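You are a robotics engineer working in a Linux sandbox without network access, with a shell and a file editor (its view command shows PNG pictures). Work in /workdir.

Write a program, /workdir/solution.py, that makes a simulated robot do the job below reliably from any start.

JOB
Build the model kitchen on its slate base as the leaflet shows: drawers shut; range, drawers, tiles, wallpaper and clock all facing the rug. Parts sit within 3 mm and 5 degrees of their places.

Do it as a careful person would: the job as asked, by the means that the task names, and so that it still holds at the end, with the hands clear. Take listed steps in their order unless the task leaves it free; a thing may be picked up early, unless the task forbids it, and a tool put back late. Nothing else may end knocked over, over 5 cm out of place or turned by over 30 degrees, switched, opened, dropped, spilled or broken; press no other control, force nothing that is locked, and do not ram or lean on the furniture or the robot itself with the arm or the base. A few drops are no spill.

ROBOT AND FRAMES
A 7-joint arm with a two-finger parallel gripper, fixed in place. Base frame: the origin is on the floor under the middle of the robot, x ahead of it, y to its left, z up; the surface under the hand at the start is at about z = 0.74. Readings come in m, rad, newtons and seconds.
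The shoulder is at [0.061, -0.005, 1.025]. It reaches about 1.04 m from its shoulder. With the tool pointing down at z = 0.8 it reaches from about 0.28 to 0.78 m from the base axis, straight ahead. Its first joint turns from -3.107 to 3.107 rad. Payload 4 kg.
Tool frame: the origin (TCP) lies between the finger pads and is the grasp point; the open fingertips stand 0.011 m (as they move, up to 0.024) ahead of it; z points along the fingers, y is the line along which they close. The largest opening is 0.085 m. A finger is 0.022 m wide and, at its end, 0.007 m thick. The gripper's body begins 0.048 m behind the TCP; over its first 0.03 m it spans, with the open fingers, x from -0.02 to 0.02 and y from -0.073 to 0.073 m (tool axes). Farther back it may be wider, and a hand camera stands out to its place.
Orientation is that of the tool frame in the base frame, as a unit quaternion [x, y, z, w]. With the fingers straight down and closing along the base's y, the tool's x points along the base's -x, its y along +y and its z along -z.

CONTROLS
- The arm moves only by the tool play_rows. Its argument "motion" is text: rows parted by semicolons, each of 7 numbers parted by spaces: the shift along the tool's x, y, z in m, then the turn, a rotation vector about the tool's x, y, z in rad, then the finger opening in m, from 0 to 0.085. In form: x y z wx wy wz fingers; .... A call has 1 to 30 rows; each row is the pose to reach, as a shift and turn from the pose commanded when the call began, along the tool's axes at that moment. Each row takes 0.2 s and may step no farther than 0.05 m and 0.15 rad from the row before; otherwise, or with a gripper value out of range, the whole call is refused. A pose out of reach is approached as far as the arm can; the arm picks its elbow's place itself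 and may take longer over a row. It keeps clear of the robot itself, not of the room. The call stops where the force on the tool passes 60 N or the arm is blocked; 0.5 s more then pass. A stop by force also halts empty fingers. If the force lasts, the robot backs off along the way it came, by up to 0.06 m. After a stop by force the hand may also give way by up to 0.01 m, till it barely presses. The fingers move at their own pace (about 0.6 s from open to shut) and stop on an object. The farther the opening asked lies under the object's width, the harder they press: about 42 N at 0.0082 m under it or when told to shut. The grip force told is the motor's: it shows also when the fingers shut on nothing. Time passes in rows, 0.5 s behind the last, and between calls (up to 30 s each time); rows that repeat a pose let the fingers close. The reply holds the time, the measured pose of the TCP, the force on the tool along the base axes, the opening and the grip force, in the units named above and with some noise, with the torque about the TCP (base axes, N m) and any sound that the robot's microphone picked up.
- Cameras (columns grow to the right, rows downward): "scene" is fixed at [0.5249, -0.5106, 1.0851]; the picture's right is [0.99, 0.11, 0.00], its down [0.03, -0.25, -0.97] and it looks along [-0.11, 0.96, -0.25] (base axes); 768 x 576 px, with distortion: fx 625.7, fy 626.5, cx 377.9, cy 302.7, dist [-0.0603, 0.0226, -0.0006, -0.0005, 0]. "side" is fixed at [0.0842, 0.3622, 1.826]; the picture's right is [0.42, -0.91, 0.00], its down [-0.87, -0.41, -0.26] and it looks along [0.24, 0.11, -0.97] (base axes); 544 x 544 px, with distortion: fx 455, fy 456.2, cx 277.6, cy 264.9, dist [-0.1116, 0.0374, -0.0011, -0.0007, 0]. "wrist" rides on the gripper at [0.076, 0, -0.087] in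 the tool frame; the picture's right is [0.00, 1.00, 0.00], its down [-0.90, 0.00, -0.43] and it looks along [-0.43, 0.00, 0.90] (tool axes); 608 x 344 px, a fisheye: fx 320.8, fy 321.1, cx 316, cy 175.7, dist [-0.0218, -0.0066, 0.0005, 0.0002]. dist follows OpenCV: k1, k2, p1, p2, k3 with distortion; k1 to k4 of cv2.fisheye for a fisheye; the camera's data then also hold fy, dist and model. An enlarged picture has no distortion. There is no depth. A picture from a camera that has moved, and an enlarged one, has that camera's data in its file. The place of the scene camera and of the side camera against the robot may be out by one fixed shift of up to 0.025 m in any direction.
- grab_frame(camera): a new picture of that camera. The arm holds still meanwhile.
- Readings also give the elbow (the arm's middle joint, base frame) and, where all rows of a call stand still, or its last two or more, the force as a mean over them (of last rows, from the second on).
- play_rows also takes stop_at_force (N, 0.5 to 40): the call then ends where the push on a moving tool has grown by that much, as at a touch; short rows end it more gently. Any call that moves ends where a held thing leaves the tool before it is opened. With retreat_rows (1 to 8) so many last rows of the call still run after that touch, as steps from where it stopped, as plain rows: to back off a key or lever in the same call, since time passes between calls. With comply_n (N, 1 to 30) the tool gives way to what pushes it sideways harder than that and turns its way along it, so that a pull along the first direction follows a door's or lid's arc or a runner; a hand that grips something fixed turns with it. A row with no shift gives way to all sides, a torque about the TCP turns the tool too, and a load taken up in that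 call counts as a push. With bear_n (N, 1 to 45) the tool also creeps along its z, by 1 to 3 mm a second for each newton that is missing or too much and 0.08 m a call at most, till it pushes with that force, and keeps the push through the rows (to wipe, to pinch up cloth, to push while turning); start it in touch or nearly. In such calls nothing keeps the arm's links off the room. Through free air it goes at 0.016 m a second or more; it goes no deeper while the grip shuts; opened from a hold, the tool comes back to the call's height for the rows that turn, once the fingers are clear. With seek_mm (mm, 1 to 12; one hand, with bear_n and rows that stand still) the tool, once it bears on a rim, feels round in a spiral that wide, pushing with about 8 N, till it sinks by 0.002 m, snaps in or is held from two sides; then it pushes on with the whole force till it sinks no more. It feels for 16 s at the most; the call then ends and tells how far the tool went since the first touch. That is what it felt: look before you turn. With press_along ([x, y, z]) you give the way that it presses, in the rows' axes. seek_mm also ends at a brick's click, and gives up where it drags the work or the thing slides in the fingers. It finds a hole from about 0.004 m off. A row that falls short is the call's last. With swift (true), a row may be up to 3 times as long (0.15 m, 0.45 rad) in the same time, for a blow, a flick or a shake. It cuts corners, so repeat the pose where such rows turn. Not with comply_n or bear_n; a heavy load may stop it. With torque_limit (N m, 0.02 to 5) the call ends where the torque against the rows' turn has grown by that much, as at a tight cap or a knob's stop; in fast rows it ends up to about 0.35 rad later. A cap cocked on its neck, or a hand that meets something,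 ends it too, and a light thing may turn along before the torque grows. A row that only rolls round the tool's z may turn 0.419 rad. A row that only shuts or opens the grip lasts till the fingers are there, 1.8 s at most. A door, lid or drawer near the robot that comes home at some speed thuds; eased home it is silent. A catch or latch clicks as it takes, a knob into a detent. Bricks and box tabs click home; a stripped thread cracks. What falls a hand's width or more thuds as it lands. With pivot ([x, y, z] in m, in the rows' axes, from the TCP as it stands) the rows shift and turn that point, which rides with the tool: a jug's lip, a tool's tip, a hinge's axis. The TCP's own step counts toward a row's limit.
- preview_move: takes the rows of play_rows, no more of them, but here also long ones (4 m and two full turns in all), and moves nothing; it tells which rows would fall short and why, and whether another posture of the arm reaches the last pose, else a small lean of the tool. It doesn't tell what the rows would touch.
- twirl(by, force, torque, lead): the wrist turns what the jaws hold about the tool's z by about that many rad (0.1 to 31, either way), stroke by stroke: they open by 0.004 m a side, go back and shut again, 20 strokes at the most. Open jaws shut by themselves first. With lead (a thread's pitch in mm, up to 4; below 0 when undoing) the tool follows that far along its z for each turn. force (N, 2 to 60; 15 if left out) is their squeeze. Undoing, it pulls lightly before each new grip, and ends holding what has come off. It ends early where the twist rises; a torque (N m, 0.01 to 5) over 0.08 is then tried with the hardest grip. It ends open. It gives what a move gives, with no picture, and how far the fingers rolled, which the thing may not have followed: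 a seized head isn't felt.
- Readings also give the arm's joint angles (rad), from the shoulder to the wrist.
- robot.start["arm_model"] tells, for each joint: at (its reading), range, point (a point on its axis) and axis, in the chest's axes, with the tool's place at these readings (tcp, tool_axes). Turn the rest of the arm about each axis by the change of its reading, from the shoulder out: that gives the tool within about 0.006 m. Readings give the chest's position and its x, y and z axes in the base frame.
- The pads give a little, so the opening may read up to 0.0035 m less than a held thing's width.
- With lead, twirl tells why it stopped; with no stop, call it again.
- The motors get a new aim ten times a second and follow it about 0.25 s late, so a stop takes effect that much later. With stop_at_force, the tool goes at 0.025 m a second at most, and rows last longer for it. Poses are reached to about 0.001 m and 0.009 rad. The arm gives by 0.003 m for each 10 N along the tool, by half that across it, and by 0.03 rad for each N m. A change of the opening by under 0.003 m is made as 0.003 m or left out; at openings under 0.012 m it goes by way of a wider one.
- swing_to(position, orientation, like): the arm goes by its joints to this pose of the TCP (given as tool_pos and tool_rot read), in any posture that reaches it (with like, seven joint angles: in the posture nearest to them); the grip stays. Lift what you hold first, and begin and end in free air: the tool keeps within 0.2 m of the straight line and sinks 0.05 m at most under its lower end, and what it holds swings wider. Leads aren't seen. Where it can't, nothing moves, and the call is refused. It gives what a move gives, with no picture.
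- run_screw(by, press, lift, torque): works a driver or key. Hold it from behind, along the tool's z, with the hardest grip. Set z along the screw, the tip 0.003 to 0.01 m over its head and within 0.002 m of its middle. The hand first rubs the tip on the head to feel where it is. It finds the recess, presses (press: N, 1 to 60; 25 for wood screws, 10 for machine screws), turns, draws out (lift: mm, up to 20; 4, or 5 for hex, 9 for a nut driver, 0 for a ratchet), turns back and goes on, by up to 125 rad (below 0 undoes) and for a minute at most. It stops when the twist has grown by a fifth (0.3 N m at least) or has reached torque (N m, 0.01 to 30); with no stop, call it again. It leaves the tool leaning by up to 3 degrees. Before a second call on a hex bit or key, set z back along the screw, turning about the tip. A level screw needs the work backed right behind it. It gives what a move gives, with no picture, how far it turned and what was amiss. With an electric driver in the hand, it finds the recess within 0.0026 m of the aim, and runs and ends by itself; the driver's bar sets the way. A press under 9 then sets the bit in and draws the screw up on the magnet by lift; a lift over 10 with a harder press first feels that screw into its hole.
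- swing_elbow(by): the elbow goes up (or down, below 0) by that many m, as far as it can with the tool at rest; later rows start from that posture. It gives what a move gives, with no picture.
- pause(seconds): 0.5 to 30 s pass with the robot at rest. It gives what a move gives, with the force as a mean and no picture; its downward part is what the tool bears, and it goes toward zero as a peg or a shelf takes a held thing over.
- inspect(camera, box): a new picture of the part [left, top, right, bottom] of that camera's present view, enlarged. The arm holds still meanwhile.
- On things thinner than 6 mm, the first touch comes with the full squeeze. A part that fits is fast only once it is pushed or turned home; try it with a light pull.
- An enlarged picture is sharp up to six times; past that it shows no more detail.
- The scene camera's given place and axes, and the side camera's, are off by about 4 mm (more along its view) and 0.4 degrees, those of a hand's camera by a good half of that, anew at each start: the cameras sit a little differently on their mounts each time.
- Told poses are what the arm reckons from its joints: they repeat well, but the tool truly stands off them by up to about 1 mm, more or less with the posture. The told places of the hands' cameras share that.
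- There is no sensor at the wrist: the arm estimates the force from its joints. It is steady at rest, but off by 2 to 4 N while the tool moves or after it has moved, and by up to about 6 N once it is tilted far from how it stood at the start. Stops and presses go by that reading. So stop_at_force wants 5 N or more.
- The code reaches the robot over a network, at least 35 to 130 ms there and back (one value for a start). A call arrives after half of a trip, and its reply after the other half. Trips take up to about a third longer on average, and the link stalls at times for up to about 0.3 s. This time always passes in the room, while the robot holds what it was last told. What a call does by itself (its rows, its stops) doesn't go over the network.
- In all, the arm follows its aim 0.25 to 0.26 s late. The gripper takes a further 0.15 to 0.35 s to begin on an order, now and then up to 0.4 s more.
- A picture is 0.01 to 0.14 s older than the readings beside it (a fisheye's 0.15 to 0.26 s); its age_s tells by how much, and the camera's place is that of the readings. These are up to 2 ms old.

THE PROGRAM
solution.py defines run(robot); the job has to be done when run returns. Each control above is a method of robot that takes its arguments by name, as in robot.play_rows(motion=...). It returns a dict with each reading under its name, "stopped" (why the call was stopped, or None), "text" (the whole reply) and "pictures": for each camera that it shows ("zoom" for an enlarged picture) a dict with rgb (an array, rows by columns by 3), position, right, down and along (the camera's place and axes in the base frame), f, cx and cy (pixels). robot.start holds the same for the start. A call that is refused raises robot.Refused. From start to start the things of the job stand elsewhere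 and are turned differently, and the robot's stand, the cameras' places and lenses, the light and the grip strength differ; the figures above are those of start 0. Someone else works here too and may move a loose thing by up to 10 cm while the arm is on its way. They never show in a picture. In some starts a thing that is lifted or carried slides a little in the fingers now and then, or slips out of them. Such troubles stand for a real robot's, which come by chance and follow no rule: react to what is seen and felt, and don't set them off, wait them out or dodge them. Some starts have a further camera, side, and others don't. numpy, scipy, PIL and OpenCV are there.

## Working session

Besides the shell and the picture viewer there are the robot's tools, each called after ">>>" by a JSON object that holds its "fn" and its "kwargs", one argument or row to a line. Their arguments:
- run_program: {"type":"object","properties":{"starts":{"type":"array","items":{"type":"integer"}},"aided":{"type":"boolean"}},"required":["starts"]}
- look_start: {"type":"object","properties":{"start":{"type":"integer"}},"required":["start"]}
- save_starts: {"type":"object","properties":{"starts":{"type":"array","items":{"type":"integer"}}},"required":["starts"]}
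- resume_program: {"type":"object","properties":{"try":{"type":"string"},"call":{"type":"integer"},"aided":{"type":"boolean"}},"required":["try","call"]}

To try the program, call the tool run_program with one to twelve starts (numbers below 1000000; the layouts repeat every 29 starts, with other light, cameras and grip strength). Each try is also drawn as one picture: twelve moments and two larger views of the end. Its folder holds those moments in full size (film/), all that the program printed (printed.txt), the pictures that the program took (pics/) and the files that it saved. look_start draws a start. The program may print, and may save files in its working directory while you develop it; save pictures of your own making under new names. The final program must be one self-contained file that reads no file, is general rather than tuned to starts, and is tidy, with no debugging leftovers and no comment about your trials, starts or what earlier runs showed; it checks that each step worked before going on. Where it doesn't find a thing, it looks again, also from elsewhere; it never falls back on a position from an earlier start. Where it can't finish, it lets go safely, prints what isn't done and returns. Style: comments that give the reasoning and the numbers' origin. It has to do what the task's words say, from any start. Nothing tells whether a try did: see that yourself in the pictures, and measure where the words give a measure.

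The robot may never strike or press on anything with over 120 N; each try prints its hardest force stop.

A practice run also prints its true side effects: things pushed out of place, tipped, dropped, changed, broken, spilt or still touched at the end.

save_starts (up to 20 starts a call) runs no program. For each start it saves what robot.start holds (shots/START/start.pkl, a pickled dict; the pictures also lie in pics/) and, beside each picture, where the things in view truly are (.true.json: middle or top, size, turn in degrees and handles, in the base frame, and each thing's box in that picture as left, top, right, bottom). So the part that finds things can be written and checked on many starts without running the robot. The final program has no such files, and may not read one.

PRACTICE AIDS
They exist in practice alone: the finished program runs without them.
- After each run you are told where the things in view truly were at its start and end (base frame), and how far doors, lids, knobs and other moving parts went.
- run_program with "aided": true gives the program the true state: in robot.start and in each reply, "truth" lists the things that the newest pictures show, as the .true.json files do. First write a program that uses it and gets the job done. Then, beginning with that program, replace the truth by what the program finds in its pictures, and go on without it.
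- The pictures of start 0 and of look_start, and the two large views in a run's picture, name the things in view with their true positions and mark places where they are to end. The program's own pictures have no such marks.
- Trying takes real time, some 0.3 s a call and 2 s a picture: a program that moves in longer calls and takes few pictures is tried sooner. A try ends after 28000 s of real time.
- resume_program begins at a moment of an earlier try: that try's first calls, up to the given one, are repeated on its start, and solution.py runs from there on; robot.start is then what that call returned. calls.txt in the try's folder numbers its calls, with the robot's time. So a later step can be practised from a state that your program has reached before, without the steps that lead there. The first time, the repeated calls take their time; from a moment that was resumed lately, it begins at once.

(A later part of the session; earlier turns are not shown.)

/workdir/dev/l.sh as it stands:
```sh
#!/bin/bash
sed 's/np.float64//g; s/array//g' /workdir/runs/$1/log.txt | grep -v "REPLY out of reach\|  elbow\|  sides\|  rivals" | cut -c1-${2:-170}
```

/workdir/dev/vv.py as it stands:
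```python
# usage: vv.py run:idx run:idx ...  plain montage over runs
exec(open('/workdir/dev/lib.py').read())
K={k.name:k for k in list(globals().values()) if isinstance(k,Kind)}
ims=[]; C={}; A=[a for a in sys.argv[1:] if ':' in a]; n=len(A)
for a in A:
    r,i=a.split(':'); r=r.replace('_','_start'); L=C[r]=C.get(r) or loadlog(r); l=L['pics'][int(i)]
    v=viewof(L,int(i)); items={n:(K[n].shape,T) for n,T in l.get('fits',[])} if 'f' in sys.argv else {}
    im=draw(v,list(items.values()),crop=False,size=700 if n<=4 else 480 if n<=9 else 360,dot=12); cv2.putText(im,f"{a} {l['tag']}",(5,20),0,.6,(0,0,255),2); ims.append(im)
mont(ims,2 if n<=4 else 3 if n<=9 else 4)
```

View /workdir/view/a.png

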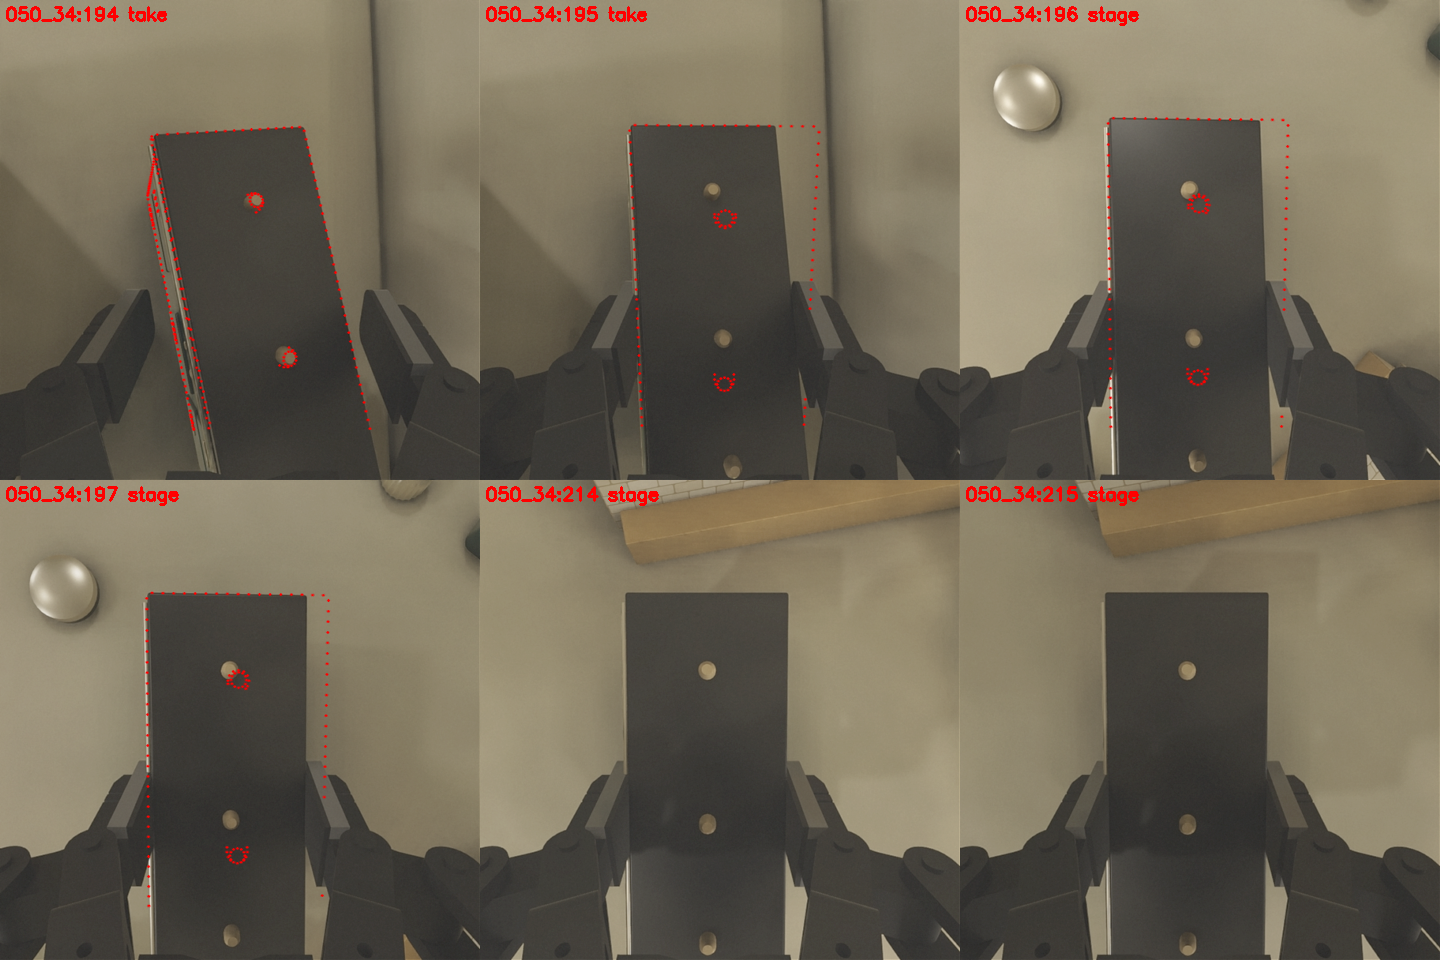

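```bash
cd /workdir; cat src/l_job.py; cat dev/sol_std.py
```

```text
# ---------------------------------------------------------------- the whole job

TRIES = 10  # for one place, counting the moves that put a fallen part right


class Builder(PanelFitter):
    """Builds the kitchen, one place after the other, and puts right what goes wrong on the way."""

    def __init__(self, robot):
        super().__init__(robot)
        self.lost = []  # what has got away and is still to be found
        self.swung = None  # while the rack is swung forward: by which end, and its heading before

    def next_place(self):
        return next((number for number in range(len(PLACES)) if not self.part_at(number)), None)

    def behind_rack(self, thing):
        x, y, _ = apply(inv(self.world.all(RACK)[0].T), thing.centre)
        return abs(x) < 0.2 and y > 0.05 and bool(self.loose(WALL))

    def pull_rack(self, thing):
        """Swings the rack forward, so that the leaning hand gets to a part behind it."""
        group, options, choice = self.rack_group(), grasps(thing.kind, [thing.T[2, :3]], SKEWS), None
        movable = [other for other in self.loose(*PINCHES) if other is not thing]
        side = 1 if apply(inv(group[0].T), thing.centre + 0.1 * unit(SHOULDER - thing.centre))[0] > 0 else -1
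        for angle in np.array([12, 18, 24]) * DEG:
            swept = [(part.shape, self.swing(side, s * angle) @ part.T) for part in group for s in (0, 0.33, 0.67, 1)]
            if self.world.clearance(swept[3::4], 2 * MM, group + movable) < 2 * MM:
                break
            choice, self.reserved = angle, swept
            if feasible(self.world.supposing(group, self.swing(side, 0.7 * angle)), thing, thing.T, options):
                break
        if choice is None:
            raise Trouble("no room to move the rack")
        for other in movable:
            if min(gap(*body, *other.body, 5 * MM) for body in self.reserved) < 4 * MM:
                self.clear_away(other)
        heading = yaw_of(group[0].T)
        self.swing_rack(side, choice)
        self.swung = side, heading

    def return_rack(self, kind):
        """Swings the rack back once no part of that kind is behind it. If that cannot be done, it is still within its limits."""
        if not self.swung or self.held or kind is not WALL and any(map(self.behind_rack, self.loose(kind))):
            return
        (side, heading), self.swung, self.reserved = self.swung, None, []
        angle = side * wrap(yaw_of(self.world.all(RACK)[0].T) - heading)
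        if abs(angle) > 4 * DEG and self.rack_hook(side, angle):
            self.swing_rack(side, angle)

    def clear_away(self, thing):
        self.study(thing)
        if not self.stage(thing):
            self.nudge(thing)

    def blocker(self, thing, X, possible):
        """Another loose part near X that has to go to make something possible, if there is one."""
        near = sorted((other for other in self.loose(*PINCHES) if other is not thing), key=lambda other: np.linalg.norm(other.centre - X))[:4]
        count = next((k for k in range(len(near) + 1) if possible(self.world.supposing(near[:k]))), 0)
        return near[count - 1] if count else None

    def make_way(self, thing, place):
        """Does one thing towards getting a part to its place, where no single grasp does that."""
        spots, options = self.free_spots(thing, thing.kind.upright)[:1], grasps(thing.kind, [thing.T[2, :3]])
        other = self.blocker(thing, self.target(place)[:3, 3], lambda world: all(self.plan_for(thing, T, place, world) for T in spots))
        if not other and self.stage(thing, place):
            return
        other = other or self.blocker(thing, thing.centre, lambda world: feasible(world, thing, thing.T, options))
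        if other:
            self.clear_away(other)
        elif self.behind_rack(thing) and not self.swung:
            self.pull_rack(thing)
        else:
            self.nudge(thing)

    def fetch(self, place):
        """Takes a loose part for that place, with a grasp that suits the place too."""
        if not self.loose(place.kind):
            self.search_table([place.kind])
        loose = self.loose(place.kind)
        if not loose:
            raise Trouble(f"the {place.kind.name} is nowhere to be seen")
        plans = [self.plan_for(thing, thing.T, place) for thing in loose]
        costs = [plan.cost if plan else 9 + polar(thing.T)[1] for plan, thing in zip(plans, loose)]
        # What has fallen onto the base is in the way there.
        thing = loose[np.argmin([cost - 20 * self.on_base(thing) for cost, thing in zip(costs, loose)])]
        for _ in range(6):
            self.study(thing)
            plan = self.plan_for(thing, thing.T, place)
            if plan:
                log("plan", thing.kind.name, round(plan.cost, 2), plan.grasp.G[:3, 3] / MM, plan.grasp.G[:3, 2], plan.opening, plan.release)  # DEV
                self.take(thing, plan)
                return plan
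            self.make_way(thing, place)
            self.return_rack(place.kind)
        raise Trouble(f"no way to take the {thing.kind.name}")

    def in_place(self, thing, T):
        return any(np.less(apart(U @ pose(thing.shape.middle), T @ pose(thing.shape.middle)), NEAR_ENOUGH).all()
                   for U in (alike(thing.kind, thing.T) if thing.kind.turns != ROUND else [thing.T @ spin(EZ * yaw_of(inv(thing.T) @ T))]))

    def adopt(self, place):
        """A loose part that has come to rest in that place by itself, or a drawer that only needs shutting."""
        for thing in self.loose(place.kind):
            out = -(inv(self.target(place)) @ thing.T)[1, 3] * (place.kind is DRAWER)
            if -2 * MM < out < 0.035 and self.in_place(thing, self.target(place) @ flat(0, -out, 0)):
                if out > MM:
                    poses = [thing.T @ pose(DRAWER_FRONT + (0, -0.03, 0.035), turn(EZ * way) @ DOWN) for way in (np.pi / 2, -np.pi / 2)]
                    self.arm.grip = PUSHING_GAP
                    self.go(max(poses, key=lambda T: self.fits_hand([T], PUSHING_GAP)))
                    self.push_shut(thing, place)
                return thing
        return None

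    def build(self, number):
        place = PLACES[number]
        log(f"=== {number} {place.kind.name}")  # DEV
        self.return_rack(place.kind)
        thing = self.adopt(place)
        log("adopted") if thing else None  # DEV
        if not thing and place.kind in IN_RACK:
            thing = self.held or self.fetch_panel(place)
            self.slot_in(place)
        elif not thing:
            plan, thing = self.fetch(place), self.held
            {DRAWER: self.slide_in, MANTEL: self.cap}.get(place.kind, self.seat)(place, plan)
        thing.place = number
        D = inv(self.base.T @ place.T) @ thing.T  # DEV
        log(f"BUILT {number} {place.kind.name}", D[:3, 3] / MM, round(yaw_of(D) / DEG, 1))  # DEV

    def straighten(self, thing):
        """A panel can stay leaning in its slot. Gripping it, or the mantel on it, sets it upright."""
        T = self.base.T @ PLACES[thing.place].T
        if thing.kind is MANTEL:
            options = [(grasp.G, grasp.width) for grasp in grasps(MANTEL, [EZ], pinches=[(EY, box(12, 28, -9.9, 9.9, 5, 17.3))])]
        else:
            options = [(moved(G, EX * -G[0, 3] * inward), width) for inward in (1, 0) for side in (1, -1)
                       for G, width in [panel_grasp(thing.kind, side, 0.016)]]
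        for G, width in options:
            if self.fits_hand([T @ G, moved(T @ G, EZ * 0.05)], width + 0.016, thing):
                log("straighten", thing.kind.name)  # DEV
                self.arm.grip = width + 0.016
                self.go(moved(T @ G, EZ * 0.05))
                self.enter(T @ G, stop_at_force=TOUCH)
                self.arm.set_grip(width - SQUEEZE)
                if thing.kind is WALL:  # lifted a little, its foot comes free of what it has stuck on
                    self.move([moved(self.arm.aim, EZ * z) for z in (0.004, -0.001)], stride=0.002, pressing=True)
                    self.arm.pause()
                    log("  reseated", self.arm.force)  # DEV
                self.arm.set_grip(width + SLACK_GRIP)
                self.arm.pause()
                self.arm.set_grip(width + 0.016)
                self.back_out()
                return self.shift(self.part_at(PLACES[thing.place].on) if thing.kind is MANTEL else thing,
                                  self.base.T @ PLACES[PLACES[thing.place].on].T if thing.kind is MANTEL else T)
        raise Trouble(f"no way to set the {thing.kind.name} upright")

    def survey(self):
        """Measures the model afresh from several sides. A part that is not in its place counts as loose again."""
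        self.arm.tag = "survey"  # DEV
        self.arm.grip, built = WIDE_OPEN, self.built()
        spots = [(x, 0.01, 0.04) for x in (-0.085, 0, 0.085)] + [(x, 0.045, 0.14) for x in (0.06, -0.06)] * (not self.loose(TILES))
        for again in (False, True):
            views = self.looks((around(apply(self.base.T, spot), 0.04), 0.24, self.base.T[:3, :3] @ (side, -0.7, 1), 0.085, [self.base, *built])
                               for spot in spots for side in (-0.45, 0.45))
            self.shift(self.base, self.fit(self.base, views, reaches=(5, 4, 3) + CLOSE_FIT).T)
            fits = [self.fit_model([view], (4, 3) + CLOSE_FIT) for view in views]
            if np.average([fit.share for fit in fits], weights=[fit.length + 1e-6 for fit in fits]) > SEEN:
                break
            if again:
                raise Trouble("the base does not show")
            self.find_group([self.base, *built])
        # What is left of the arm's own error differs with the posture, so each view is shifted until it agrees on the base.
        for view, fit in zip(views, fits):
            if fit.share > SEEN and fit.length > 0.3 and apart(fit.T, self.base.T)[0] < 3.5 * MM:
                view.correct(self.base.T @ inv(fit.T))
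        for thing in built:
            if thing.kind in (MANTEL, *IN_RACK):  # these can lean, and take along what is on them
                fit = self.fit(thing, views, reaches=(5, 4, 3) + CLOSE_FIT)
                if fit.share > SEEN and fit.length > 0.4:
                    self.shift(thing, fit.T)
        for thing in built[::-1]:
            # What carries a part that is in its place is in its own too, and is mostly hidden.
            if not any(PLACES[other.place].on == thing.place for other in self.built()):
                self.audit(thing, views)

    def audit(self, thing, views):
        """Keeps a part as built unless the pictures clearly show it elsewhere, or nowhere."""
        place, others, turning = PLACES[thing.place], self.world.bodies(thing), thing.kind.turns != ROUND
        home = refine(thing.shape, thing.T, views, (1.5, 1, 0.8, 0.8), (0.5 * MM,) * 3 + (0.01, 0.01, 0.01 * turning), others, blur=BLUR)
        fits = [self.fit(thing, views, reaches=(6, 4, 3) + CLOSE_FIT)]
        if thing.kind is CLOCK:
            fits += [self.fit(thing, views, thing.T @ spin(EZ * np.pi))]
        if thing.kind is not DRAWER:  # it may stand on its peg
            slack = (2 * MM,) * 3 + (0.08, 0.08, 0.06 * turning)
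            fits += [refine(thing.shape, moved(thing.T, EZ * place.sink), views, (3,) + CLOSE_FIT, slack, others, blur=BLUR)]
        best = max(fits, key=lambda fit: fit.share)
        D, F = (inv(self.base.T @ place.T) @ T for T in (home.T, best.T))  # DEV
        log(f"  audit {thing.place} {thing.kind.name[:5]} {home.share:.2f} {home.length / MM:.0f}", D[:3, 3] / MM, turn_of(D) / DEG, f"best {best.share:.2f}", F[:3, 3] / MM, turn_of(F) / DEG)  # DEV
        if home.length < 0.1 or home.share > max(best.share - 0.15, 0.35):
            return
        if best.share < SEEN:
            log("AUDIT gone", thing.kind.name)  # DEV
            thing.place = None
            self.lost.append(Lost(thing, "is not in its place", True))
        elif not self.in_place(Thing(thing.kind, best.T), self.target(place)):
            log("AUDIT loose", thing.kind.name)  # DEV
            thing.T, thing.place = best.T, None

    def leaning(self):
        """The built parts that stand on or in a slot and lean out of their places."""
        return [thing for thing in self.world.things if thing.kind in (MANTEL, WALL) and thing.place is not None
                and abs(apply(inv(self.base.T @ PLACES[thing.place].T), thing.centre)[1]) > 1.5 * MM]

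    def free_hand(self):
        """Gets the hand empty and clear of the things. A panel stays in it, as it cannot be put aside."""
        self.arm.pause()
        if self.held and not self.holding():
            self.held.T = self.arm.tool @ self.hold
            log("DROPPED", self.held.kind.name, "at", apply(inv(self.base.T), self.held.centre) / MM)  # DEV
            self.lost.append(Lost(self.held, "fell", True))
            self.held = None
        if not self.held and self.arm.opening > self.arm.grip + 3 * MM:
            self.arm.set_grip(self.arm.opening + 8 * MM)
        self.back_out()
        if self.held and self.nipped:  # it is back in its slot
            self.release(self.arm.opening + PANEL_ROOM)
            self.move([self.arm.aim @ pose(EZ * -0.06)])
        self.nipped = False
        if self.held and self.held.kind in IN_RACK:
            return self.move([moved(self.arm.aim, EZ * 0.01)])
        if self.held:
            self.put_aside()
        self.move([moved(self.arm.aim, EZ * max(self.floor + 0.03 - self.arm.aim[2, 3], 0))])
        self.arm.set_grip(WIDE_OPEN)

    def let_go(self):
        """Leaves the hand empty, open and high above the table, whatever has gone before."""
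        if self.holding():
            try:
                self.back_out()
                self.put_aside()
            except Trouble:
                if self.held:  # wherever it is, it is lowered until it rests on something
                    self.arm.follow([moved(self.arm.aim, EZ * (TABLE - lowest(self.load_at(self.arm.aim))))], 0.004, stop_at_force=TOUCH)
                    self.release(self.arm.opening + 8 * MM)
        self.held = None
        self.back_out()
        higher = [moved(self.arm.aim, EZ * rise) for rise in np.arange(0.01, TALLEST + 0.04 - self.arm.aim[2, 3], 0.01)]
        self.move(list(itertools.takewhile(lambda T: joints(T) is not None, higher))[-1:])
        self.arm.set_grip(WIDE_OPEN)

    def find_panel(self, panel):
        """A panel that has got away may still stand in the base or the rack, and have been moved with that."""
        place = next(place for place in PLACES if place.kind is panel.kind)
        rack = self.world.all(RACK)[0]
        self.world.things = [thing for thing in self.world.things if thing is not panel] + [panel]
        if apart(panel.T, self.target(place))[0] < 0.03:
            self.survey()
            fit = self.fit_slotted(panel, place, self.slant_views(panel))
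        elif apart(panel.T, rack.T @ IN_RACK[panel.kind])[0] < 0.05:
            panel.T = rack.T @ IN_RACK[panel.kind]
            self.find_group(self.rack_group())
            fit = self.fit(panel, self.slant_views(panel), reaches=(8, 6, 5, 4, 3) + CLOSE_FIT)
        else:
            fit = Fit(panel.T, 0, 0)
        if fit.share > SEEN:
            panel.T = fit.T
        else:
            self.world.things.remove(panel)
            self.find_again(panel, True)

    def recover(self):
        self.arm.tag = "recover"  # DEV
        self.free_hand()
        while self.lost and not self.held:
            thing, fallen = self.lost[0].thing, self.lost[0].fallen
            if thing is self.base or thing.place is not None:
                self.survey()
            elif thing.kind in IN_RACK:
                self.find_panel(thing)
            else:
                self.world.things = [other for other in self.world.things if other is not thing]
                self.find_again(thing, fallen)
            self.lost.pop(0)

    def build_all(self):
        """Goes on until a survey finds every part in its place. There is one before the wall too, which bars the way to the rest."""
        failures, troubled, surveyed = collections.Counter(), False, False
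        while True:
            number = self.next_place()
            try:
                if troubled or self.lost:
                    self.recover()
                    if failures[number] in (3, 7) and not self.held:  # the fault may lie with what is built
                        self.survey()
                    troubled = False
                elif number in (None, len(PLACES) - 1) and not surveyed and not self.held:
                    self.survey()
                    surveyed = not self.lost
                elif number in (None, len(PLACES) - 1) and self.leaning() and failures["leaning"] < 4 and not self.held:
                    failures["leaning"] += 1
                    self.straighten(self.leaning()[0])
                    surveyed = False
                elif number is None:
                    return
                else:
                    failures[number] += 1
                    self.build(number)
                    checkpoint(self, str(number))  # DEV
                    surveyed = False
            except Exception as trouble:  # a refused call, or a fit that breaks down on a poor picture, is met in the same way
                log("TROUBLE", trouble)  # DEV
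                log("BUG", traceback.format_exc()) if not isinstance(trouble, Trouble) else None  # DEV
                failures[number] += troubled or number is None
                self.lost += [trouble] * isinstance(trouble, Lost)
                troubled = True
                if failures[number] > TRIES:
                    raise
exec(open('/workdir/dev/head.py').read())
def run(robot):
    b=Builder(Counted(robot)); ROBOT.append(b)
    try:
        b.take_stock(); compare(b); checkpoint(b,'stock'); del SAVED[:]
        b.build_all(); log('DONE')
    except BaseException: log(traceback.format_exc())
    try: b.let_go()
    except Exception: log(traceback.format_exc())
    log('CPU',round(time.process_time())); dump(b)
```

```bash
cd /workdir; dev/l.sh 050_start51 170 | awk -F'[][]' '$2>=1052 && $2<=1275' | head -70; dev/l.sh 050_start51 200 | tail -8; sed -n 140,400p src/g_scout.py
```

```text
[1052]   fit#126 drawer 0.90 435 [-0.12  0.11  0.  ] -0.0 
[1052]   fit#126 drawer 0.90 435 [-0.12  0.11  0.  ] -0.0 
[1054]   fit#127 drawer 0.87 431 [-0.14 -0.15  0.  ] 0.0 
[1054]   fit#127 drawer 0.88 866 [-0.06 -0.06  0.  ] 0.0 
[1056]   fit#128 drawer 0.86 425 [0.12 0.14 0.  ] -0.0 
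[1056]   fit#128 drawer 0.87 1291 [0.04 0.04 0.  ] -0.0 
[1058]   gripped 54.7 54.6 33.7 [ 0.36 -0.12  0.62]
[1059]   fit#129 drawer 0.80 415 [0.48 0.59 0.  ] -0.0 
[1060]   low way (22, (0.012))
[1068]   held#130 0.85
[1069]   fit#131 carcass 0.28 187 [ 0.18 -0.83  0.  ] -2.1 
[1069] TROUBLE the carcass is not in its place
[1071]   low way (22, (0.078))
[1079]   held#132 0.85
[1081]   held#133 0.85
[1084]   lowered [-0.66  0.12  0.69] [ 0.56 -0.67  0.57]
[1090]   fit#135 drawer 0.88 868 [-0.48  0.34  0.  ] 0.2 
[1205]   fit#141 base 0.53 13158 [-3.28 -0.79  0.  ] -3.1 
[1205]   model#141 0.60 2205 [-0.17 -0.4  -0.  ] -0.1
[1205]   model#141 0.67 1504 [-0.19  0.27  0.  ] 0.0
[1205]   model#141 0.61 2739 [0.11 0.09 0.  ] -0.1
[1205]   model#141 0.57 2655 [-0.16  0.09  0.  ] -0.1
[1205]   model#141 0.57 1583 [0.52 0.07 0.  ] -0.2
[1205]   model#141 0.48 2421 [-0.02 -0.11  0.  ] -0.1
[1205]   fit#141 drawer 0.59 442 [-1.33  1.61  0.  ] -0.4 
[1205]   audit 5 drawe 0.75 408 [-0.81 -0.21  0.03] [-1.46  0.05  0.11] best 0.59 [-2.83  0.26 -0.  ] [-0.    0.   -0.22]
[1205]   fit#141 drawer 0.53 410 [-0.85  0.37  0.  ] 0.4 
[1205]   audit 4 drawe 0.65 410 [-0.13 -0.15 -0.05] [-1.31 -0.18 -0.06] best 0.53 [-0.59  0.19 -0.  ] [-0.    0.    0.24]
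[1205]   fit#141 drawer 0.64 417 [-0.95  0.97  0.  ] 0.1 
[1205]   audit 3 drawe 0.68 411 [ 0.11 -0.09  0.12] [-0.79 -0.12  0.03] best 0.64 [-0.98  0.24  0.  ] [0.   0.   0.03]
[1205]   fit#141 drawer 0.66 406 [-0.85  0.95  0.  ] -0.6 
[1205]   audit 2 drawe 0.75 402 [-0.46 -0.25  0.02] [-1.18  0.13  0.12] best 0.66 [-1.72  0.12  0.  ] [ 0.    0.   -0.32]
[1205] === 6 drawer
[1244]   fit#143 drawer 0.75 814 [-0.23 -0.26 -0.  ] -0.0 
[1244]   fit#143 drawer 0.53 814 [-0.43 -0.38 -0.  ] 0.0 
[1244]   marks 0.79
[1244]   marks 0.22
[1244]   fit#143 vase 0.71 41 [0.31 0.78 0.  ] 0.0 
[1244]   fit#143 drawer 0.83 471 [-0.2  -0.06 -0.  ] 0.1 
[1244] plan drawer 0.58 [  0.   -21.5   21.97] [ 0.  0. -1.] 0.0746 0.0666
[1247]   fit#144 drawer 0.90 435 [-0.04  0.13  0.  ] -0.0 
[1247]   fit#144 drawer 0.90 435 [-0.04  0.13  0.  ] -0.0 
[1250]   fit#145 drawer 0.87 430 [0.33 0.13 0.  ] 0.1 
[1250]   fit#145 drawer 0.86 864 [0.13 0.05 0.  ] 0.1 
[1252]   fit#146 drawer 0.85 426 [0.29 0.08 0.  ] 0.0 
[1252]   fit#146 drawer 0.84 1290 [0.09 0.02 0.  ] -0.0 
[1254]   gripped 54.7 54.6 32.5 [ 0.78  0.84 -0.12]
[1255]   fit#147 drawer 0.84 415 [0.46 0.5  0.  ] -0.1 
[1256]   low way (22, (0.012))
[1264]   held#148 0.83
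[1265]   fit#149 carcass 0.46 183 [-1.51  1.26  0.  ] 0.1 
[1265] TROUBLE the carcass is not in its place
[1266]   low way (23, (0.078))
[1275]   held#150 0.83
<run_path>.Lost: the carcass is not in its place

[1456]   low way (22, (0.078))
[1465]   held#168 0.86
[1467]   held#169 0.89
[1470]   lowered [-0.35  0.71  0.61] [-0.67  0.31  0.45]
[1476]   fit#171 drawer 0.89 868 [-0.49  0.35  0.  ] 0.2 
[1480] CPU 109
        self.world.fences[name] = self.base.T[:3, :3] @ inward, apply(self.base.T, -np.multiply(inward, offset))

    def take_stock(self):
        """Finds the tall things from high up, looks behind them, and then finds the loose parts."""
        B, views = self.find_base()
        self.base = self.world.add(BASE, self.calibrate(B, views, [(0.35, 0, 0, roll) for roll in (1.3, 2.6, -1.3, -2.6)]))
        B = pose((*self.base.T[:2, 3], TABLE), self.base.T[:3, :3])
        # The kit lies within half a metre of the base; the room beyond that is never looked at.
        self.fence("left", EX, 0.59)
        self.fence("right", -EX, 0.59)
        self.fence("back", -EY, 0.3)
        area = B @ flat(-0.6, -0.21, 0), (1.14, 0.62)
        row = (-0.45, -0.27, -0.09, 0.09, 0.27, 0.43)
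        spots = [(x, -0.04, 0) for x in row] + [(x, 0.2, 0) for x in row[::-1]] + [(x, 0.22, 0.1) for x in (-0.3, -0.05, 0.25)]
        views += self.looks((around(apply(B, spot), 0.08), 0.36, EZ - 8 * spot[2] * B[:3, 1]) for spot in spots)
        chart = Chart(views, *area, self.world.bodies(), 2 * MM)
        self.table_tones = np.median(chart.tones[chart.seen], 0)
        for kind in (FULL_RACK, LEAFLET):
            found = sightings(kind, chart, self.table_tones, self.world.bodies(), 6, facing=SHOULDER)
            log(kind.name, [(round(g, 2), apply(inv(B), T[:3, 3])[:2] / MM) for g, T in found])  # DEV
            if not found or found[0][0] < POSSIBLE:
                raise Trouble(f"the {kind.name} was not found")
            if kind is FULL_RACK:
                for part, T in {RACK: np.eye(4), **IN_RACK}.items():
                    self.world.add(part, found[0][1] @ T)
            else:  # its foot stands on the table, so the room's wall is no nearer than that
                self.fence("back", -EY, apply(inv(B) @ self.world.add(kind, found[0][1]).T, kind.shape.corners)[:, 1].max())
        self.floor = OVER_PARTS
        # Only views from another distance tell a shift of the camera from a tilt, and only a leaning hand shows the wrist's errors.
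        self.base.T = self.calibrate(self.base.T, views, [(0.19, 0, 0, roll) for roll in (0, 1.4, 2.8, -1.4, -2.8)] + LEANING_GAZES)
        views += self.look_behind(views, apply(B, [(x, y, 0.01) for x in np.arange(-0.48, 0.43, 0.02) for y in np.arange(-0.16, 0.39, 0.02)]))
        self.arm.tag = "examine"  # DEV
        self.find(STOCK, Chart(views, *area, self.world.bodies()))
        for _ in range(2):
            if any(self.missing(kind) > 0 for kind in PINCHES):
                self.search_table(STOCK)
        # What things stand on is table, and a table is convex.
        feet = np.vstack([apply(T, shape.corners) for shape, T in self.world.bodies(*self.world.all(STAND))])
        self.world.table = ConvexHull(feet[feet[:, 2] < TABLE + 0.01, :2]).equations

    def look_behind(self, views, points):
        """Further views of those points that fewer than two views show."""
        bodies, more = self.world.bodies(), []
        points = np.array([X for X in points if not misplaced(VASE.shape, pose(X), bodies)])
        shown = sum(view.shows(points, bodies, 20) & (np.linalg.norm(points - view.eye, axis=1) < 0.55) for view in views)
        for _ in range(6):
            missed = points[shown < 2]
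            near = np.linalg.norm(missed[:, None] - missed, axis=2) < 0.09
            if not len(missed) or near.sum(1).max() < 6:
                break
            patch = missed[near[near.sum(1).argmax()]]
            aside = unit(self.world.random.normal(size=3))
            for view in self.looks([(patch, 0.28, EZ + 0.3 * aside)]):
                more.append(view)
                shown = shown + view.shows(points, bodies, 20)
            shown = shown + 0.5 * (np.linalg.norm(points - patch.mean(0), axis=1) < 0.09)  # gives up on what stays hidden
        return more

    def comb(self, corner, size):
        """Fresh views of an area from close by, each from a side of its own."""
        xs, ys = (np.linspace(0, s, 2 * int(np.ceil(s / 0.17)) + 1)[1::2] for s in size)
        spots = [apply(corner, (x, y, 0.01)) for k, y in enumerate(ys) for x in xs[::1 - 2 * (k % 2)]]
        spots = [X for X in spots if not misplaced(VASE.shape, pose(X), [thing.body for thing in self.world.all(LEAFLET)])] or spots
        spots *= 3 if len(spots) == 1 else 1
        sides = [turn(EZ * a) @ EX for a in self.world.random.uniform(0, 7) + 2.2 * np.arange(len(spots))]
        return self.looks((around(X, 0.07), 0.26, EZ + 0.3 * side) for X, side in zip(spots, sides))

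    def chart(self, views, corner, size, level=TABLE):
        taller = [(shape, T) for shape, T in self.world.bodies() if level == TABLE or apply(T, shape.corners)[:, 2].max() > level + 8 * MM]
        return Chart(views, corner @ flat(-0.03, -0.03, level - TABLE), np.add(size, 0.06), taller, 1.2 * MM)

    def whole_table(self):
        return self.base.T @ flat(-0.52, -0.19, -BASE_HEIGHT), (0.96, 0.58)

    def missing(self, kind):
        return STOCK.get(kind, 1) - len(self.world.all(kind))

    def search_table(self, kinds):
        self.find(kinds, self.chart(self.comb(*self.whole_table()), *self.whole_table()), 10)

    def find(self, kinds, chart, spare=4):
        """Adds what is missing of these kinds to the world, after a closer look where there is doubt."""
        for kind in kinds:
            if self.missing(kind) <= 0:
                continue
            for grade, T in sightings(kind, chart, self.table_tones, self.world.bodies(), self.missing(kind) + spare):
                if self.missing(kind) <= 0 or grade < POSSIBLE or misplaced(kind.shape, T, self.world.bodies()):
                    continue
                first = grade  # DEV
                seen = kind
                if kind in (NUT, HINGE):
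                    if grade < 0.45:
                        continue
                elif grade < SURE or kind is LID:
                    grade, seen, T = self.examine(kind, T)
                log(f"{kind.name} {first:.2f} -> {seen.name} {grade:.2f}", apply(inv(self.base.T), T[:3, 3])[:2] / MM)  # DEV
                if grade > LIKELY or seen in (NUT, HINGE) and grade > 0.4:
                    self.world.add(seen, T)

    def examine(self, kind, T):
        """Looks at a doubtful find from close by; returns the grade, kind and pose that suit it best."""
        X, radius, bodies = apply(T, kind.shape.middle), kind.shape.radius, self.world.bodies()
        aside = np.cross(EZ, unit(X - SHOULDER))
        views = self.looks((around(X, radius / 2), 0.2 + radius, EZ + side * aside, radius + 0.04) for side in (-0.3, 0.3))
        chart = Chart(views, pose((*(X[:2] - radius - 0.025), TABLE)), (2 * radius + 0.05,) * 2, bodies, MM)
        rivals = [rival for rival in STOCK if self.missing(rival) > 0 and 0.6 < rival.shape.radius / radius < 1.6]
        found = [(grade, rival, U) for rival in rivals for grade, U in sightings(rival, chart, self.table_tones, bodies, 2)]
        return max(found, key=lambda find: find[0], default=(0, kind, T))

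    def hunt(self, thing, views, corner, size, ruled_out):
        """The grade and pose of a fallen thing in the views: on any of its sides, on the table or on something under where it was."""
        kind, shape, bodies, middle = thing.kind, thing.shape, self.world.bodies(), apply(corner, (*np.divide(size, 2), 0))
        tops = [apply(other.T, other.shape.solids[0])[:, 2].max() for other in self.world.things
                if other.kind in TOPS and np.linalg.norm(other.centre - middle) < other.shape.radius + np.linalg.norm(size) / 2]
        found, best = [(LIKELY, thing.T)], (0, None)
        for level in [TABLE, *{round(top / LAYER): top for top in tops if top < thing.centre[2] + 0.01}.values()]:
            chart, busy = self.chart(views, corner, size, level), 0.06 * (level > TABLE)  # chance finds more among the model's edges
            found += [(grade - busy, T) for rest in kind.rests for grade, T in sightings(kind, chart, self.table_tones, bodies, 2, rest)]
        found = [(grade, apply(T, kind.core), T) for grade, T in sorted(found, key=lambda find: -find[0])]
        for _ in range(5):
            found = [find for find in found if all(np.linalg.norm(find[1] - X) > 0.012 for X in ruled_out)]
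            if not found or found[0][0] < 0.8 * POSSIBLE or best[0] > SURE:
                break
            ruled_out.append(found[0][1])
            first = len(SAVED)  # DEV
            grade, T = self.verify(kind, [T for _, X, T in found if np.linalg.norm(X - ruled_out[-1]) < shape.radius][:5])
            # A fit just where the thing was last thought to be is hardly chance.
            grade += 0.1 * (np.linalg.norm(apply(T, shape.middle) - thing.centre) < 3 * MM and T[2, :3] @ thing.T[2, :3] > 0.99)
            log(f"hunt#{first} {kind.name} {found[0][0]:.2f} -> {grade:.2f}", apply(inv(self.base.T) @ T, shape.middle) / MM, "up", T[2, :3])  # DEV
            for entry in SAVED[first:]:  # DEV
                entry["fits"] = [(kind.name, T)]  # DEV
            best = max(best, (grade, T), key=lambda entry: entry[0])
        return best

    def verify(self, kind, seeds):
        """Looks at a fallen thing from three sides; returns the grade and pose that suit it best."""
        shape, bodies, turned = kind.shape, self.world.bodies(), self.world.random.uniform(0, 7)

        def from_sides(T, sides):
            return self.looks((around(apply(T, kind.core), shape.radius / 2), 0.15 + shape.radius, EZ + 0.45 * turn(EZ * (turned + side)) @ EX,
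                               shape.radius + 0.03) for side in sides)

        grade, T = settle(kind, seeds, from_sides(seeds[0], (0, 2.1, 4.2)), self.table_tones, bodies)
        # Among so many poses one fits fairly by chance, but it would not fit further pictures too.
        views = from_sides(T, (5.25, 3.15, 1.05)) if 0.42 < grade < SURE else []
        if views:
            log(f"  doubt {grade:.2f}")  # DEV
            fit = refine(shape, T, views, (2, 1.2, 0.8, 0.6), (MM,) * 3 + (0.03, 0.03, 0.03 * (kind.turns != ROUND)), bodies, blur=BLUR)
            grade = fit.share - off_colour(kind, T, views, self.table_tones, bodies)
        return grade, T

    def find_again(self, thing, fallen):
        """Finds a part that has got away: round where it was last, farther off, then all over the table."""
        kind, X, ruled_out, best = thing.kind, thing.centre, [], (0, None)
        wanted = self.missing(kind) - 1
        halves = [0.06 + kind.shape.radius, 0.14 + kind.shape.radius][1 - fallen:]
        areas = [(pose((X[0] - half, X[1] - half, TABLE)), (2 * half, 2 * half)) for half in halves] + [self.whole_table()]
        for area, enough in zip(areas, FALLEN[-len(areas):]):
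            views = self.comb(*area)
            if not fallen and kind in STOCK:
                self.find([kind], self.chart(views, *area))
            if self.missing(kind) > wanted:
                best = max(best, self.hunt(thing, views, *area, ruled_out), key=lambda entry: entry[0])
                if best[0] > enough:
                    self.world.add(kind, best[1])
            if self.missing(kind) <= wanted:
                self.world.all(kind)[-1].doubtful = True
                return
        raise Trouble(f"the {kind.name} is nowhere to be seen")

    def find_group(self, things):
        """Finds again things that have been moved as one, on the table; the first carries the others."""
        first, X = things[0], things[0].centre
        solids = [apply(inv(first.T) @ thing.T, solid) / MM for thing in things if thing.kind is not DRAWER for solid in thing.shape.solids]
        kind = Kind("group", Shape(solids, first.shape.paint, 6), (BASE if first.kind is BASE else FULL_RACK).colours)
        area, others = (pose((X[0] - 0.27, X[1] - 0.27, TABLE)), (0.54, 0.54)), self.world.bodies(*things)
        self.floor = TALLEST
        try:
            views = self.looks((around(X + shift, 0.08), 0.36, EZ, 1.0, things) for shift in around(np.zeros(3), 0.1, 2))
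        finally:
            self.floor = OVER_PARTS
        found = sightings(kind, Chart(views, *area, others, 2 * MM), self.table_tones, others, 4, facing=SHOULDER)
        log("group", first.kind.name, [(round(g, 2), (T[:3, 3] - first.T[:3, 3]) / MM) for g, T in found])  # DEV
        if not found or found[0][0] < POSSIBLE:
            raise Trouble(f"the {first.kind.name} is nowhere to be seen")
        # A long thing fits nearly as well when shifted along itself, so nearness counts too.
        D = max(found, key=lambda find: find[0] - min(2 * apart(find[1], first.T)[0], 0.1))[1] @ inv(first.T)
        for thing in things:
            thing.T = D @ thing.T
```

```bash
cd /workdir; cat src/j_build.py
```

```text
# ---------------------------------------------------------------- the leaflet's steps

class Place(NamedTuple):
    kind: Kind
    T: np.ndarray  # in the base's frame
    on: object  # the number of the place that it rests on; None for the base
    sink: float  # how far pegs or a slot take it in


def leaflet_places():
    places = []

    def add(kind, on, x, y, z, sink):
        places.append(Place(kind, (np.eye(4) if on is None else places[on].T) @ flat(x * MM, y * MM, z * MM), on, sink * MM))
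        return len(places) - 1

    carcasses = [add(CARCASS, None, x, PEG_ROW + 2.3, 0, 7) for x in (-97, 97)]
    for carcass, shelf in itertools.product(carcasses, (9.1, 28.6, 48.1)):
        add(DRAWER, carcass, 0, -4, shelf, 43)
    for carcass in carcasses:
        add(WORKTOP, carcass, 0, -2.3, 68.6, 4.4)
    stove = add(RANGE, None, 0, PEG_ROW, 0, 7)
    for kind, x in ((SCONES, -42), (LID, 6.2), (LID, 45.2)):
        add(kind, stove, x, 0.2, 71.5, 5.3)
    tiles = add(TILES, None, 0, TILE_SLOT, -16, 16)
    mantel = add(MANTEL, tiles, 0, 0, 122, 8)
    for kind, x, sink in ((PLANT, -64.9, 5.4), (VASE, -19.7, 5.4), (CLOCK, 60.2, 4.9)):
        add(kind, mantel, x, 0, 17.3, sink)
    add(WALL, None, 0, WALL_SLOT, -17.5, 17.5)
    return places


PLACES = leaflet_places()
NEAR_ENOUGH = 2.4 * MM, 4 * DEG  # the job allows 3 mm and 5 degrees; the rest is for the error of measuring
PEG_PLAY = 0.3 * MM  # the holes are 0.5 mm wider than the pegs on each side
DRAWER_PLAY = 1.3 * MM  # between a drawer's sides and the shelf above
PEG_TRIES = np.vstack([np.zeros((1, 3)), lathe([(1.4 * MM, 0)], sides=6)[[0, 3, 1, 4, 2, 5]]])  # a peg's point finds a hole 1.3 mm off
PUSHING_TILTS = np.array([30, 24, 18, 14]) * DEG  # the fingertips lead; at under 11 degrees the knuckles would
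PUSHING_GAP = 0.02  # they push at two points
DRAWER_FRONT = np.array([0, DRAWER.shape.lo[1], DRAWER.shape.middle[2]])


class Fitter(Handler):
    """Puts parts on their pegs and drawers into their carcasses."""

    def part_at(self, number):
        return self.base if number is None else next((thing for thing in self.world.things if thing.place == number), None)

    def target(self, place):
        """Where the part is to go: with what it rests on, but using the pegs' play so that errors do not add up."""
        ideal = self.base.T @ place.T
        if place.on is None:
            return ideal
        actual = self.part_at(place.on).T @ inv(PLACES[place.on].T) @ place.T
        return moved(actual, np.clip((ideal - actual)[:3, 3] / 2, -PEG_PLAY, PEG_PLAY) * [1, 1, 0] * (place.kind not in (DRAWER, MANTEL)))

    def shift(self, thing, T):
        """Notes a new pose of a thing, and of all that is built on it."""
        for number, place in enumerate(PLACES):
            if self.part_at(number) and self.part_at(place.on) is thing:
                self.shift(self.part_at(number), T @ inv(thing.T) @ self.part_at(number).T)
        thing.T = T

    def built(self):
        return [self.part_at(number) for number in range(len(PLACES)) if self.part_at(number)]

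    def fit_model(self, views, reaches=CLOSE_FIT):
        """Measures the base together with the parts that show from above and sit firmly on it."""
        firm = [thing for thing in self.built() if thing.kind in (WORKTOP, RANGE, SCONES, LID)]
        riders, others = [(thing.shape, inv(self.base.T) @ thing.T) for thing in firm], self.world.bodies(self.base, *firm)
        fit = refine(BASE.shape, self.base.T, views, reaches, level_slack(self.base.T, 2 * MM, 0.01), others, riders, BLUR)
        log(f"  model#{len(SAVED) - 1} {fit.share:.2f} {fit.length / MM:.0f}", (fit.T[:3, 3] - self.base.T[:3, 3]) / MM, f"{yaw_of(fit.T @ inv(self.base.T)) / DEG:.1f}")  # DEV
        return fit

    def loose(self, *kinds):
        return [thing for thing in self.world.things if thing.kind in kinds and thing.place is None]

    def plan_for(self, thing, source, place, world=None):
        target, ups, world = self.target(place), [source[2, :3], EZ], world or self.world
        if place.kind is not DRAWER:
            return plan_move(world, thing, source, target, grasps(thing.kind, ups))
        # The camera has to be over the drawer's back, or else the drawer hides the carcass from it.
        out, options = -target[:3, 1], [grasp for grasp in grasps(DRAWER, ups, pinches=PINCHES[DRAWER][:1]) if grasp.G[1, 0] > 0]
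        for depth in (0.029, 0.023):  # the hand lets go of it half way in
            way = np.vstack([np.outer(np.linspace(0, depth + 0.012, 4), out), STRAIGHT_UP[1:] + out * (depth + 0.012)])
            plan = plan_move(world, thing, source, moved(target, out * (place.sink - depth)), options, way)
            if plan:
                return plan
        return None

    def plan_stage(self, thing, place):
        """A move to a free spot that leaves the thing as nearly upright as can be, and handy for the next move."""
        kind, up = thing.kind, thing.T[2, :3]

        def handy(T):
            if T[2, 2] > 0.9:
                return place is None or self.plan_for(thing, T, place)
            rests = [rest for rest in kind.rests if rest[2, 2] > T[2, 2] + 0.5]
            return any(feasible(self.world, thing, T, grasps(kind, [T[2, :3], rest[2, :3]], hover=hover(T, rest))) for rest in rests)

        def hover(T, rest):
            """The pads' corners would be on the table before a vase that they have stood up."""
            return 5 * MM * (kind is VASE and rest[2, 2] > T[2, 2] + 0.5)

        for skews in ((0,), SKEWS):
            for rest in [rest for rest in kind.rests if rest[2, 2] > up[2] - 0.3]:
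                options = feasible(self.world, thing, thing.T, grasps(kind, [up, rest[2, :3]], skews, hover=hover(thing.T, rest)))
                spots = self.free_spots(thing, rest) if options else []
                for yaw, spot in itertools.product(np.array([0, 1, -1, 2, -2, 3, -3, 4]) * np.pi / 4, spots):
                    T = pose(spot[:3, 3] + EZ * hover(thing.T, rest), turn(EZ * yaw) @ spot[:3, :3])
                    plan = plan_move(self.world, thing, thing.T, T, options)
                    if plan and handy(plan.target):
                        return plan
        return None

    def stage(self, thing, place=None):
        """Moves a loose part to a better spot; tells whether there was a way to."""
        plan = self.plan_stage(thing, place)
        if plan:
            log("stage", thing.kind.name, round(plan.cost, 2), plan.grasp.G[:3, 2], round(plan.grasp.skew / DEG), plan.source[2, :3], plan.target[2, :3])  # DEV
            self.take(thing, plan)
            self.set_down(plan.target, plan.release)
        return bool(plan)

    def approach(self, place, seat, shifts):
        """Brings the held part to these shifts from its seat, measuring from each where its support is."""
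        support, views = self.part_at(place.on), []
        self.go(moved(self.target(place) @ seat @ inv(self.hold), shifts[0]))
        for k, shift in enumerate(shifts):
            if k:
                self.steer(moved(self.target(place) @ seat, shift))
            self.check_hold()
            X = support.centre if support.shape.radius < 0.06 else self.target(place)[:3, 3]
            views.append(self.picture(X, min(support.shape.radius + 0.012, 0.1)))
            if support.kind is TILES and len(views) < 2:  # one view does not tell how it leans
                continue
            # The range's dark top hardly shows against the slate, so there the model is measured as a whole.
            anchor, fit = (self.base, self.fit_model(views)) if support.kind is RANGE else (support, self.fit(support, views))
            if fit.share < SEEN:
                raise Lost(anchor, "is not in its place", True)
            self.shift(anchor, fit.T)

    def seat(self, place, plan):
        thing, seat = self.held, inv(self.target(place)) @ plan.target
        self.arm.tag = "seat"  # DEV
        heights = list(place.sink + np.array([0.025, 0.01, 0.004]))
        if place.kind is RANGE:  # it goes down between the worktops with 2 mm to spare, so it is lined up above them
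            heights[:1] = CARCASS.shape.hi[2] + np.array([0.025, 0.012, -0.02])
        self.approach(place, seat, np.outer(heights, EZ))
        target = self.target(place) @ seat
        self.feel_in(target, place.sink, PEG_TRIES)
        self.release(plan.release)
        self.withdraw(thing, target)
        thing.T = thing.T @ inv(seat)
        if apart(thing.T, self.target(place))[0] > NEAR_ENOUGH[0]:
            raise Lost(thing, "stands beside its place", True)

    def slide_in(self, place, plan):
        drawer, carcass, out = self.held, self.part_at(place.on), -self.target(place)[:3, 1]
        depth = place.sink - apart(self.target(place), plan.target)[0]
        mouth = flat(0, -place.sink, DRAWER_PLAY / 2)
        self.arm.tag = "drawer"  # DEV
        self.approach(place, mouth, [out * 0.012 + EZ * 0.04, out * 0.012 + EZ * 0.015, out * 0.005])
        # A carcass tips too easily for the arm to feel it, so the camera watches it after each short step.
        for inside in (0.003, 0.009, depth):
            T = self.target(place) @ mouth @ flat(0, inside, 0)
            self.steer(T, stride=0.004, stop_at_force=TOUCH)
            fit = self.fit(carcass, [self.view_of(carcass)])
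            log("  inside", round(inside, 3), self.error(T) @ T[:3, :3] / MM, self.arm.force)  # DEV
            if fit.share < SEEN or apart(fit.T, carcass.T)[0] > 1.2 * MM or self.error(T) @ out > 1.5 * MM:
                raise Trouble("the drawer caught on the carcass")
        self.release(plan.release)
        self.way_back = []
        self.move([moved(self.arm.aim, out * 0.025)])
        self.push_shut(drawer, place)

    def pusher(self, drawer, shut):
        """The tool's pose on a drawer for pushing it shut: leaning, with the pads' upper corners on the middle of its front."""
        out, roll = -shut[:3, 1], np.pi * (shut[:3, 0] @ self.arm.aim[:3, 1] < 0)
        for tilt in PUSHING_TILTS:
            z = turn(EX * tilt) @ -EZ
            G = pose(DRAWER_FRONT - fingertip(PUSHING_GAP) * z - PAD_WIDTH / 2 * np.cross(EX, z), np.c_[np.cross(EX, z), EX, z] @ turn(EZ * roll))
            way = [moved(drawer.T @ G, out * 0.012), moved(shut @ G, out * 0.003), moved(shut @ G, out * 0.03 + EZ * 0.06)]
            # Leaning brings the wrist towards the shoulder, and at 0.25 m from it the elbow is at its stop.
            if min(np.linalg.norm(apply(T, EZ * -HAND) - SHOULDER) for T in way) > 0.275:
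                if self.world.clearance([(hand(PUSHING_GAP), T) for T in way], 2 * MM, [drawer]) > MM:
                    return G
        raise Trouble("no way to push the drawer shut")

    def push_shut(self, drawer, place):
        carcass, shut = self.part_at(place.on), self.target(place)
        self.arm.grip, out, G = PUSHING_GAP, -shut[:3, 1], self.pusher(drawer, shut)
        self.move([moved(drawer.T @ G, out * 0.012)])
        if self.fit(drawer, [self.view_of(carcass, 0.03)]).share < SEEN:
            raise Lost(drawer, "has not stayed in the carcass", True)
        # The last 6 mm go by position: the base would slide at 6 N, before a stop could take effect.
        self.enter(moved(shut @ G, out * 0.006), stride=0.005, stop_at_force=TOUCH)
        self.enter(moved(shut @ G, out * -0.3 * MM), stride=0.002, pressing=True)
        self.arm.pause()
        log("  pushed", (inv(shut) @ self.arm.tool - G)[:3, 3] / MM, round(np.arccos(-G[2, 2]) / DEG), self.arm.force)  # DEV
        drawer.T, views, self.way_back = shut, [], []
        for shift in (out * 0.015, out * 0.015 + EZ * 0.06):
            self.move([moved(self.arm.aim, shift)])
            views.append(self.view_of(carcass))
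        self.shift(carcass, self.fit(carcass, views).T)
        drawer.T = self.fit(drawer, views).T
```

```bash
cd /workdir; python3 dev/vv.py f 050_51:93 050_51:131 050_51:149 050_51:141; dev/l.sh 050_start51 170 | awk -F'[][]' '$2>=1380 && $2<=1457' | grep -v "audit\|drawer\|marks" | head -20
```

```text
[1393]   fit#159 base 0.54 13692 [0.1  0.01 0.  ] -0.0 
[1393]   model#159 0.55 2446 [ 0.06 -0.22  0.  ] -0.1
[1393]   model#159 0.67 1448 [-0.33  0.25  0.  ] 0.0
[1393]   model#159 0.59 2734 [0.17 0.21 0.  ] -0.1
[1393]   model#159 0.58 2717 [-0.22  0.02  0.  ] -0.0
[1393]   model#159 0.54 1732 [0.19 0.01 0.  ] -0.1
[1393]   model#159 0.48 2630 [ 0.11 -0.09  0.  ] -0.1
[1432]   fit#161 vase 0.69 66 [0.5  1.02 0.  ] -0.0 
[1444]   gripped 54.7 54.6 40.5 [ 0.49 -0.21  0.69]
[1446]   low way (21, (0.012))
[1455]   held#166 0.87
[1456]   fit#167 carcass 0.45 185 [-1.36  1.11  0.  ] 0.1 
[1456] TROUBLE the carcass is not in its place
[1456] Traceback (most recent call last):
[1456]   low way (22, (0.078))
```

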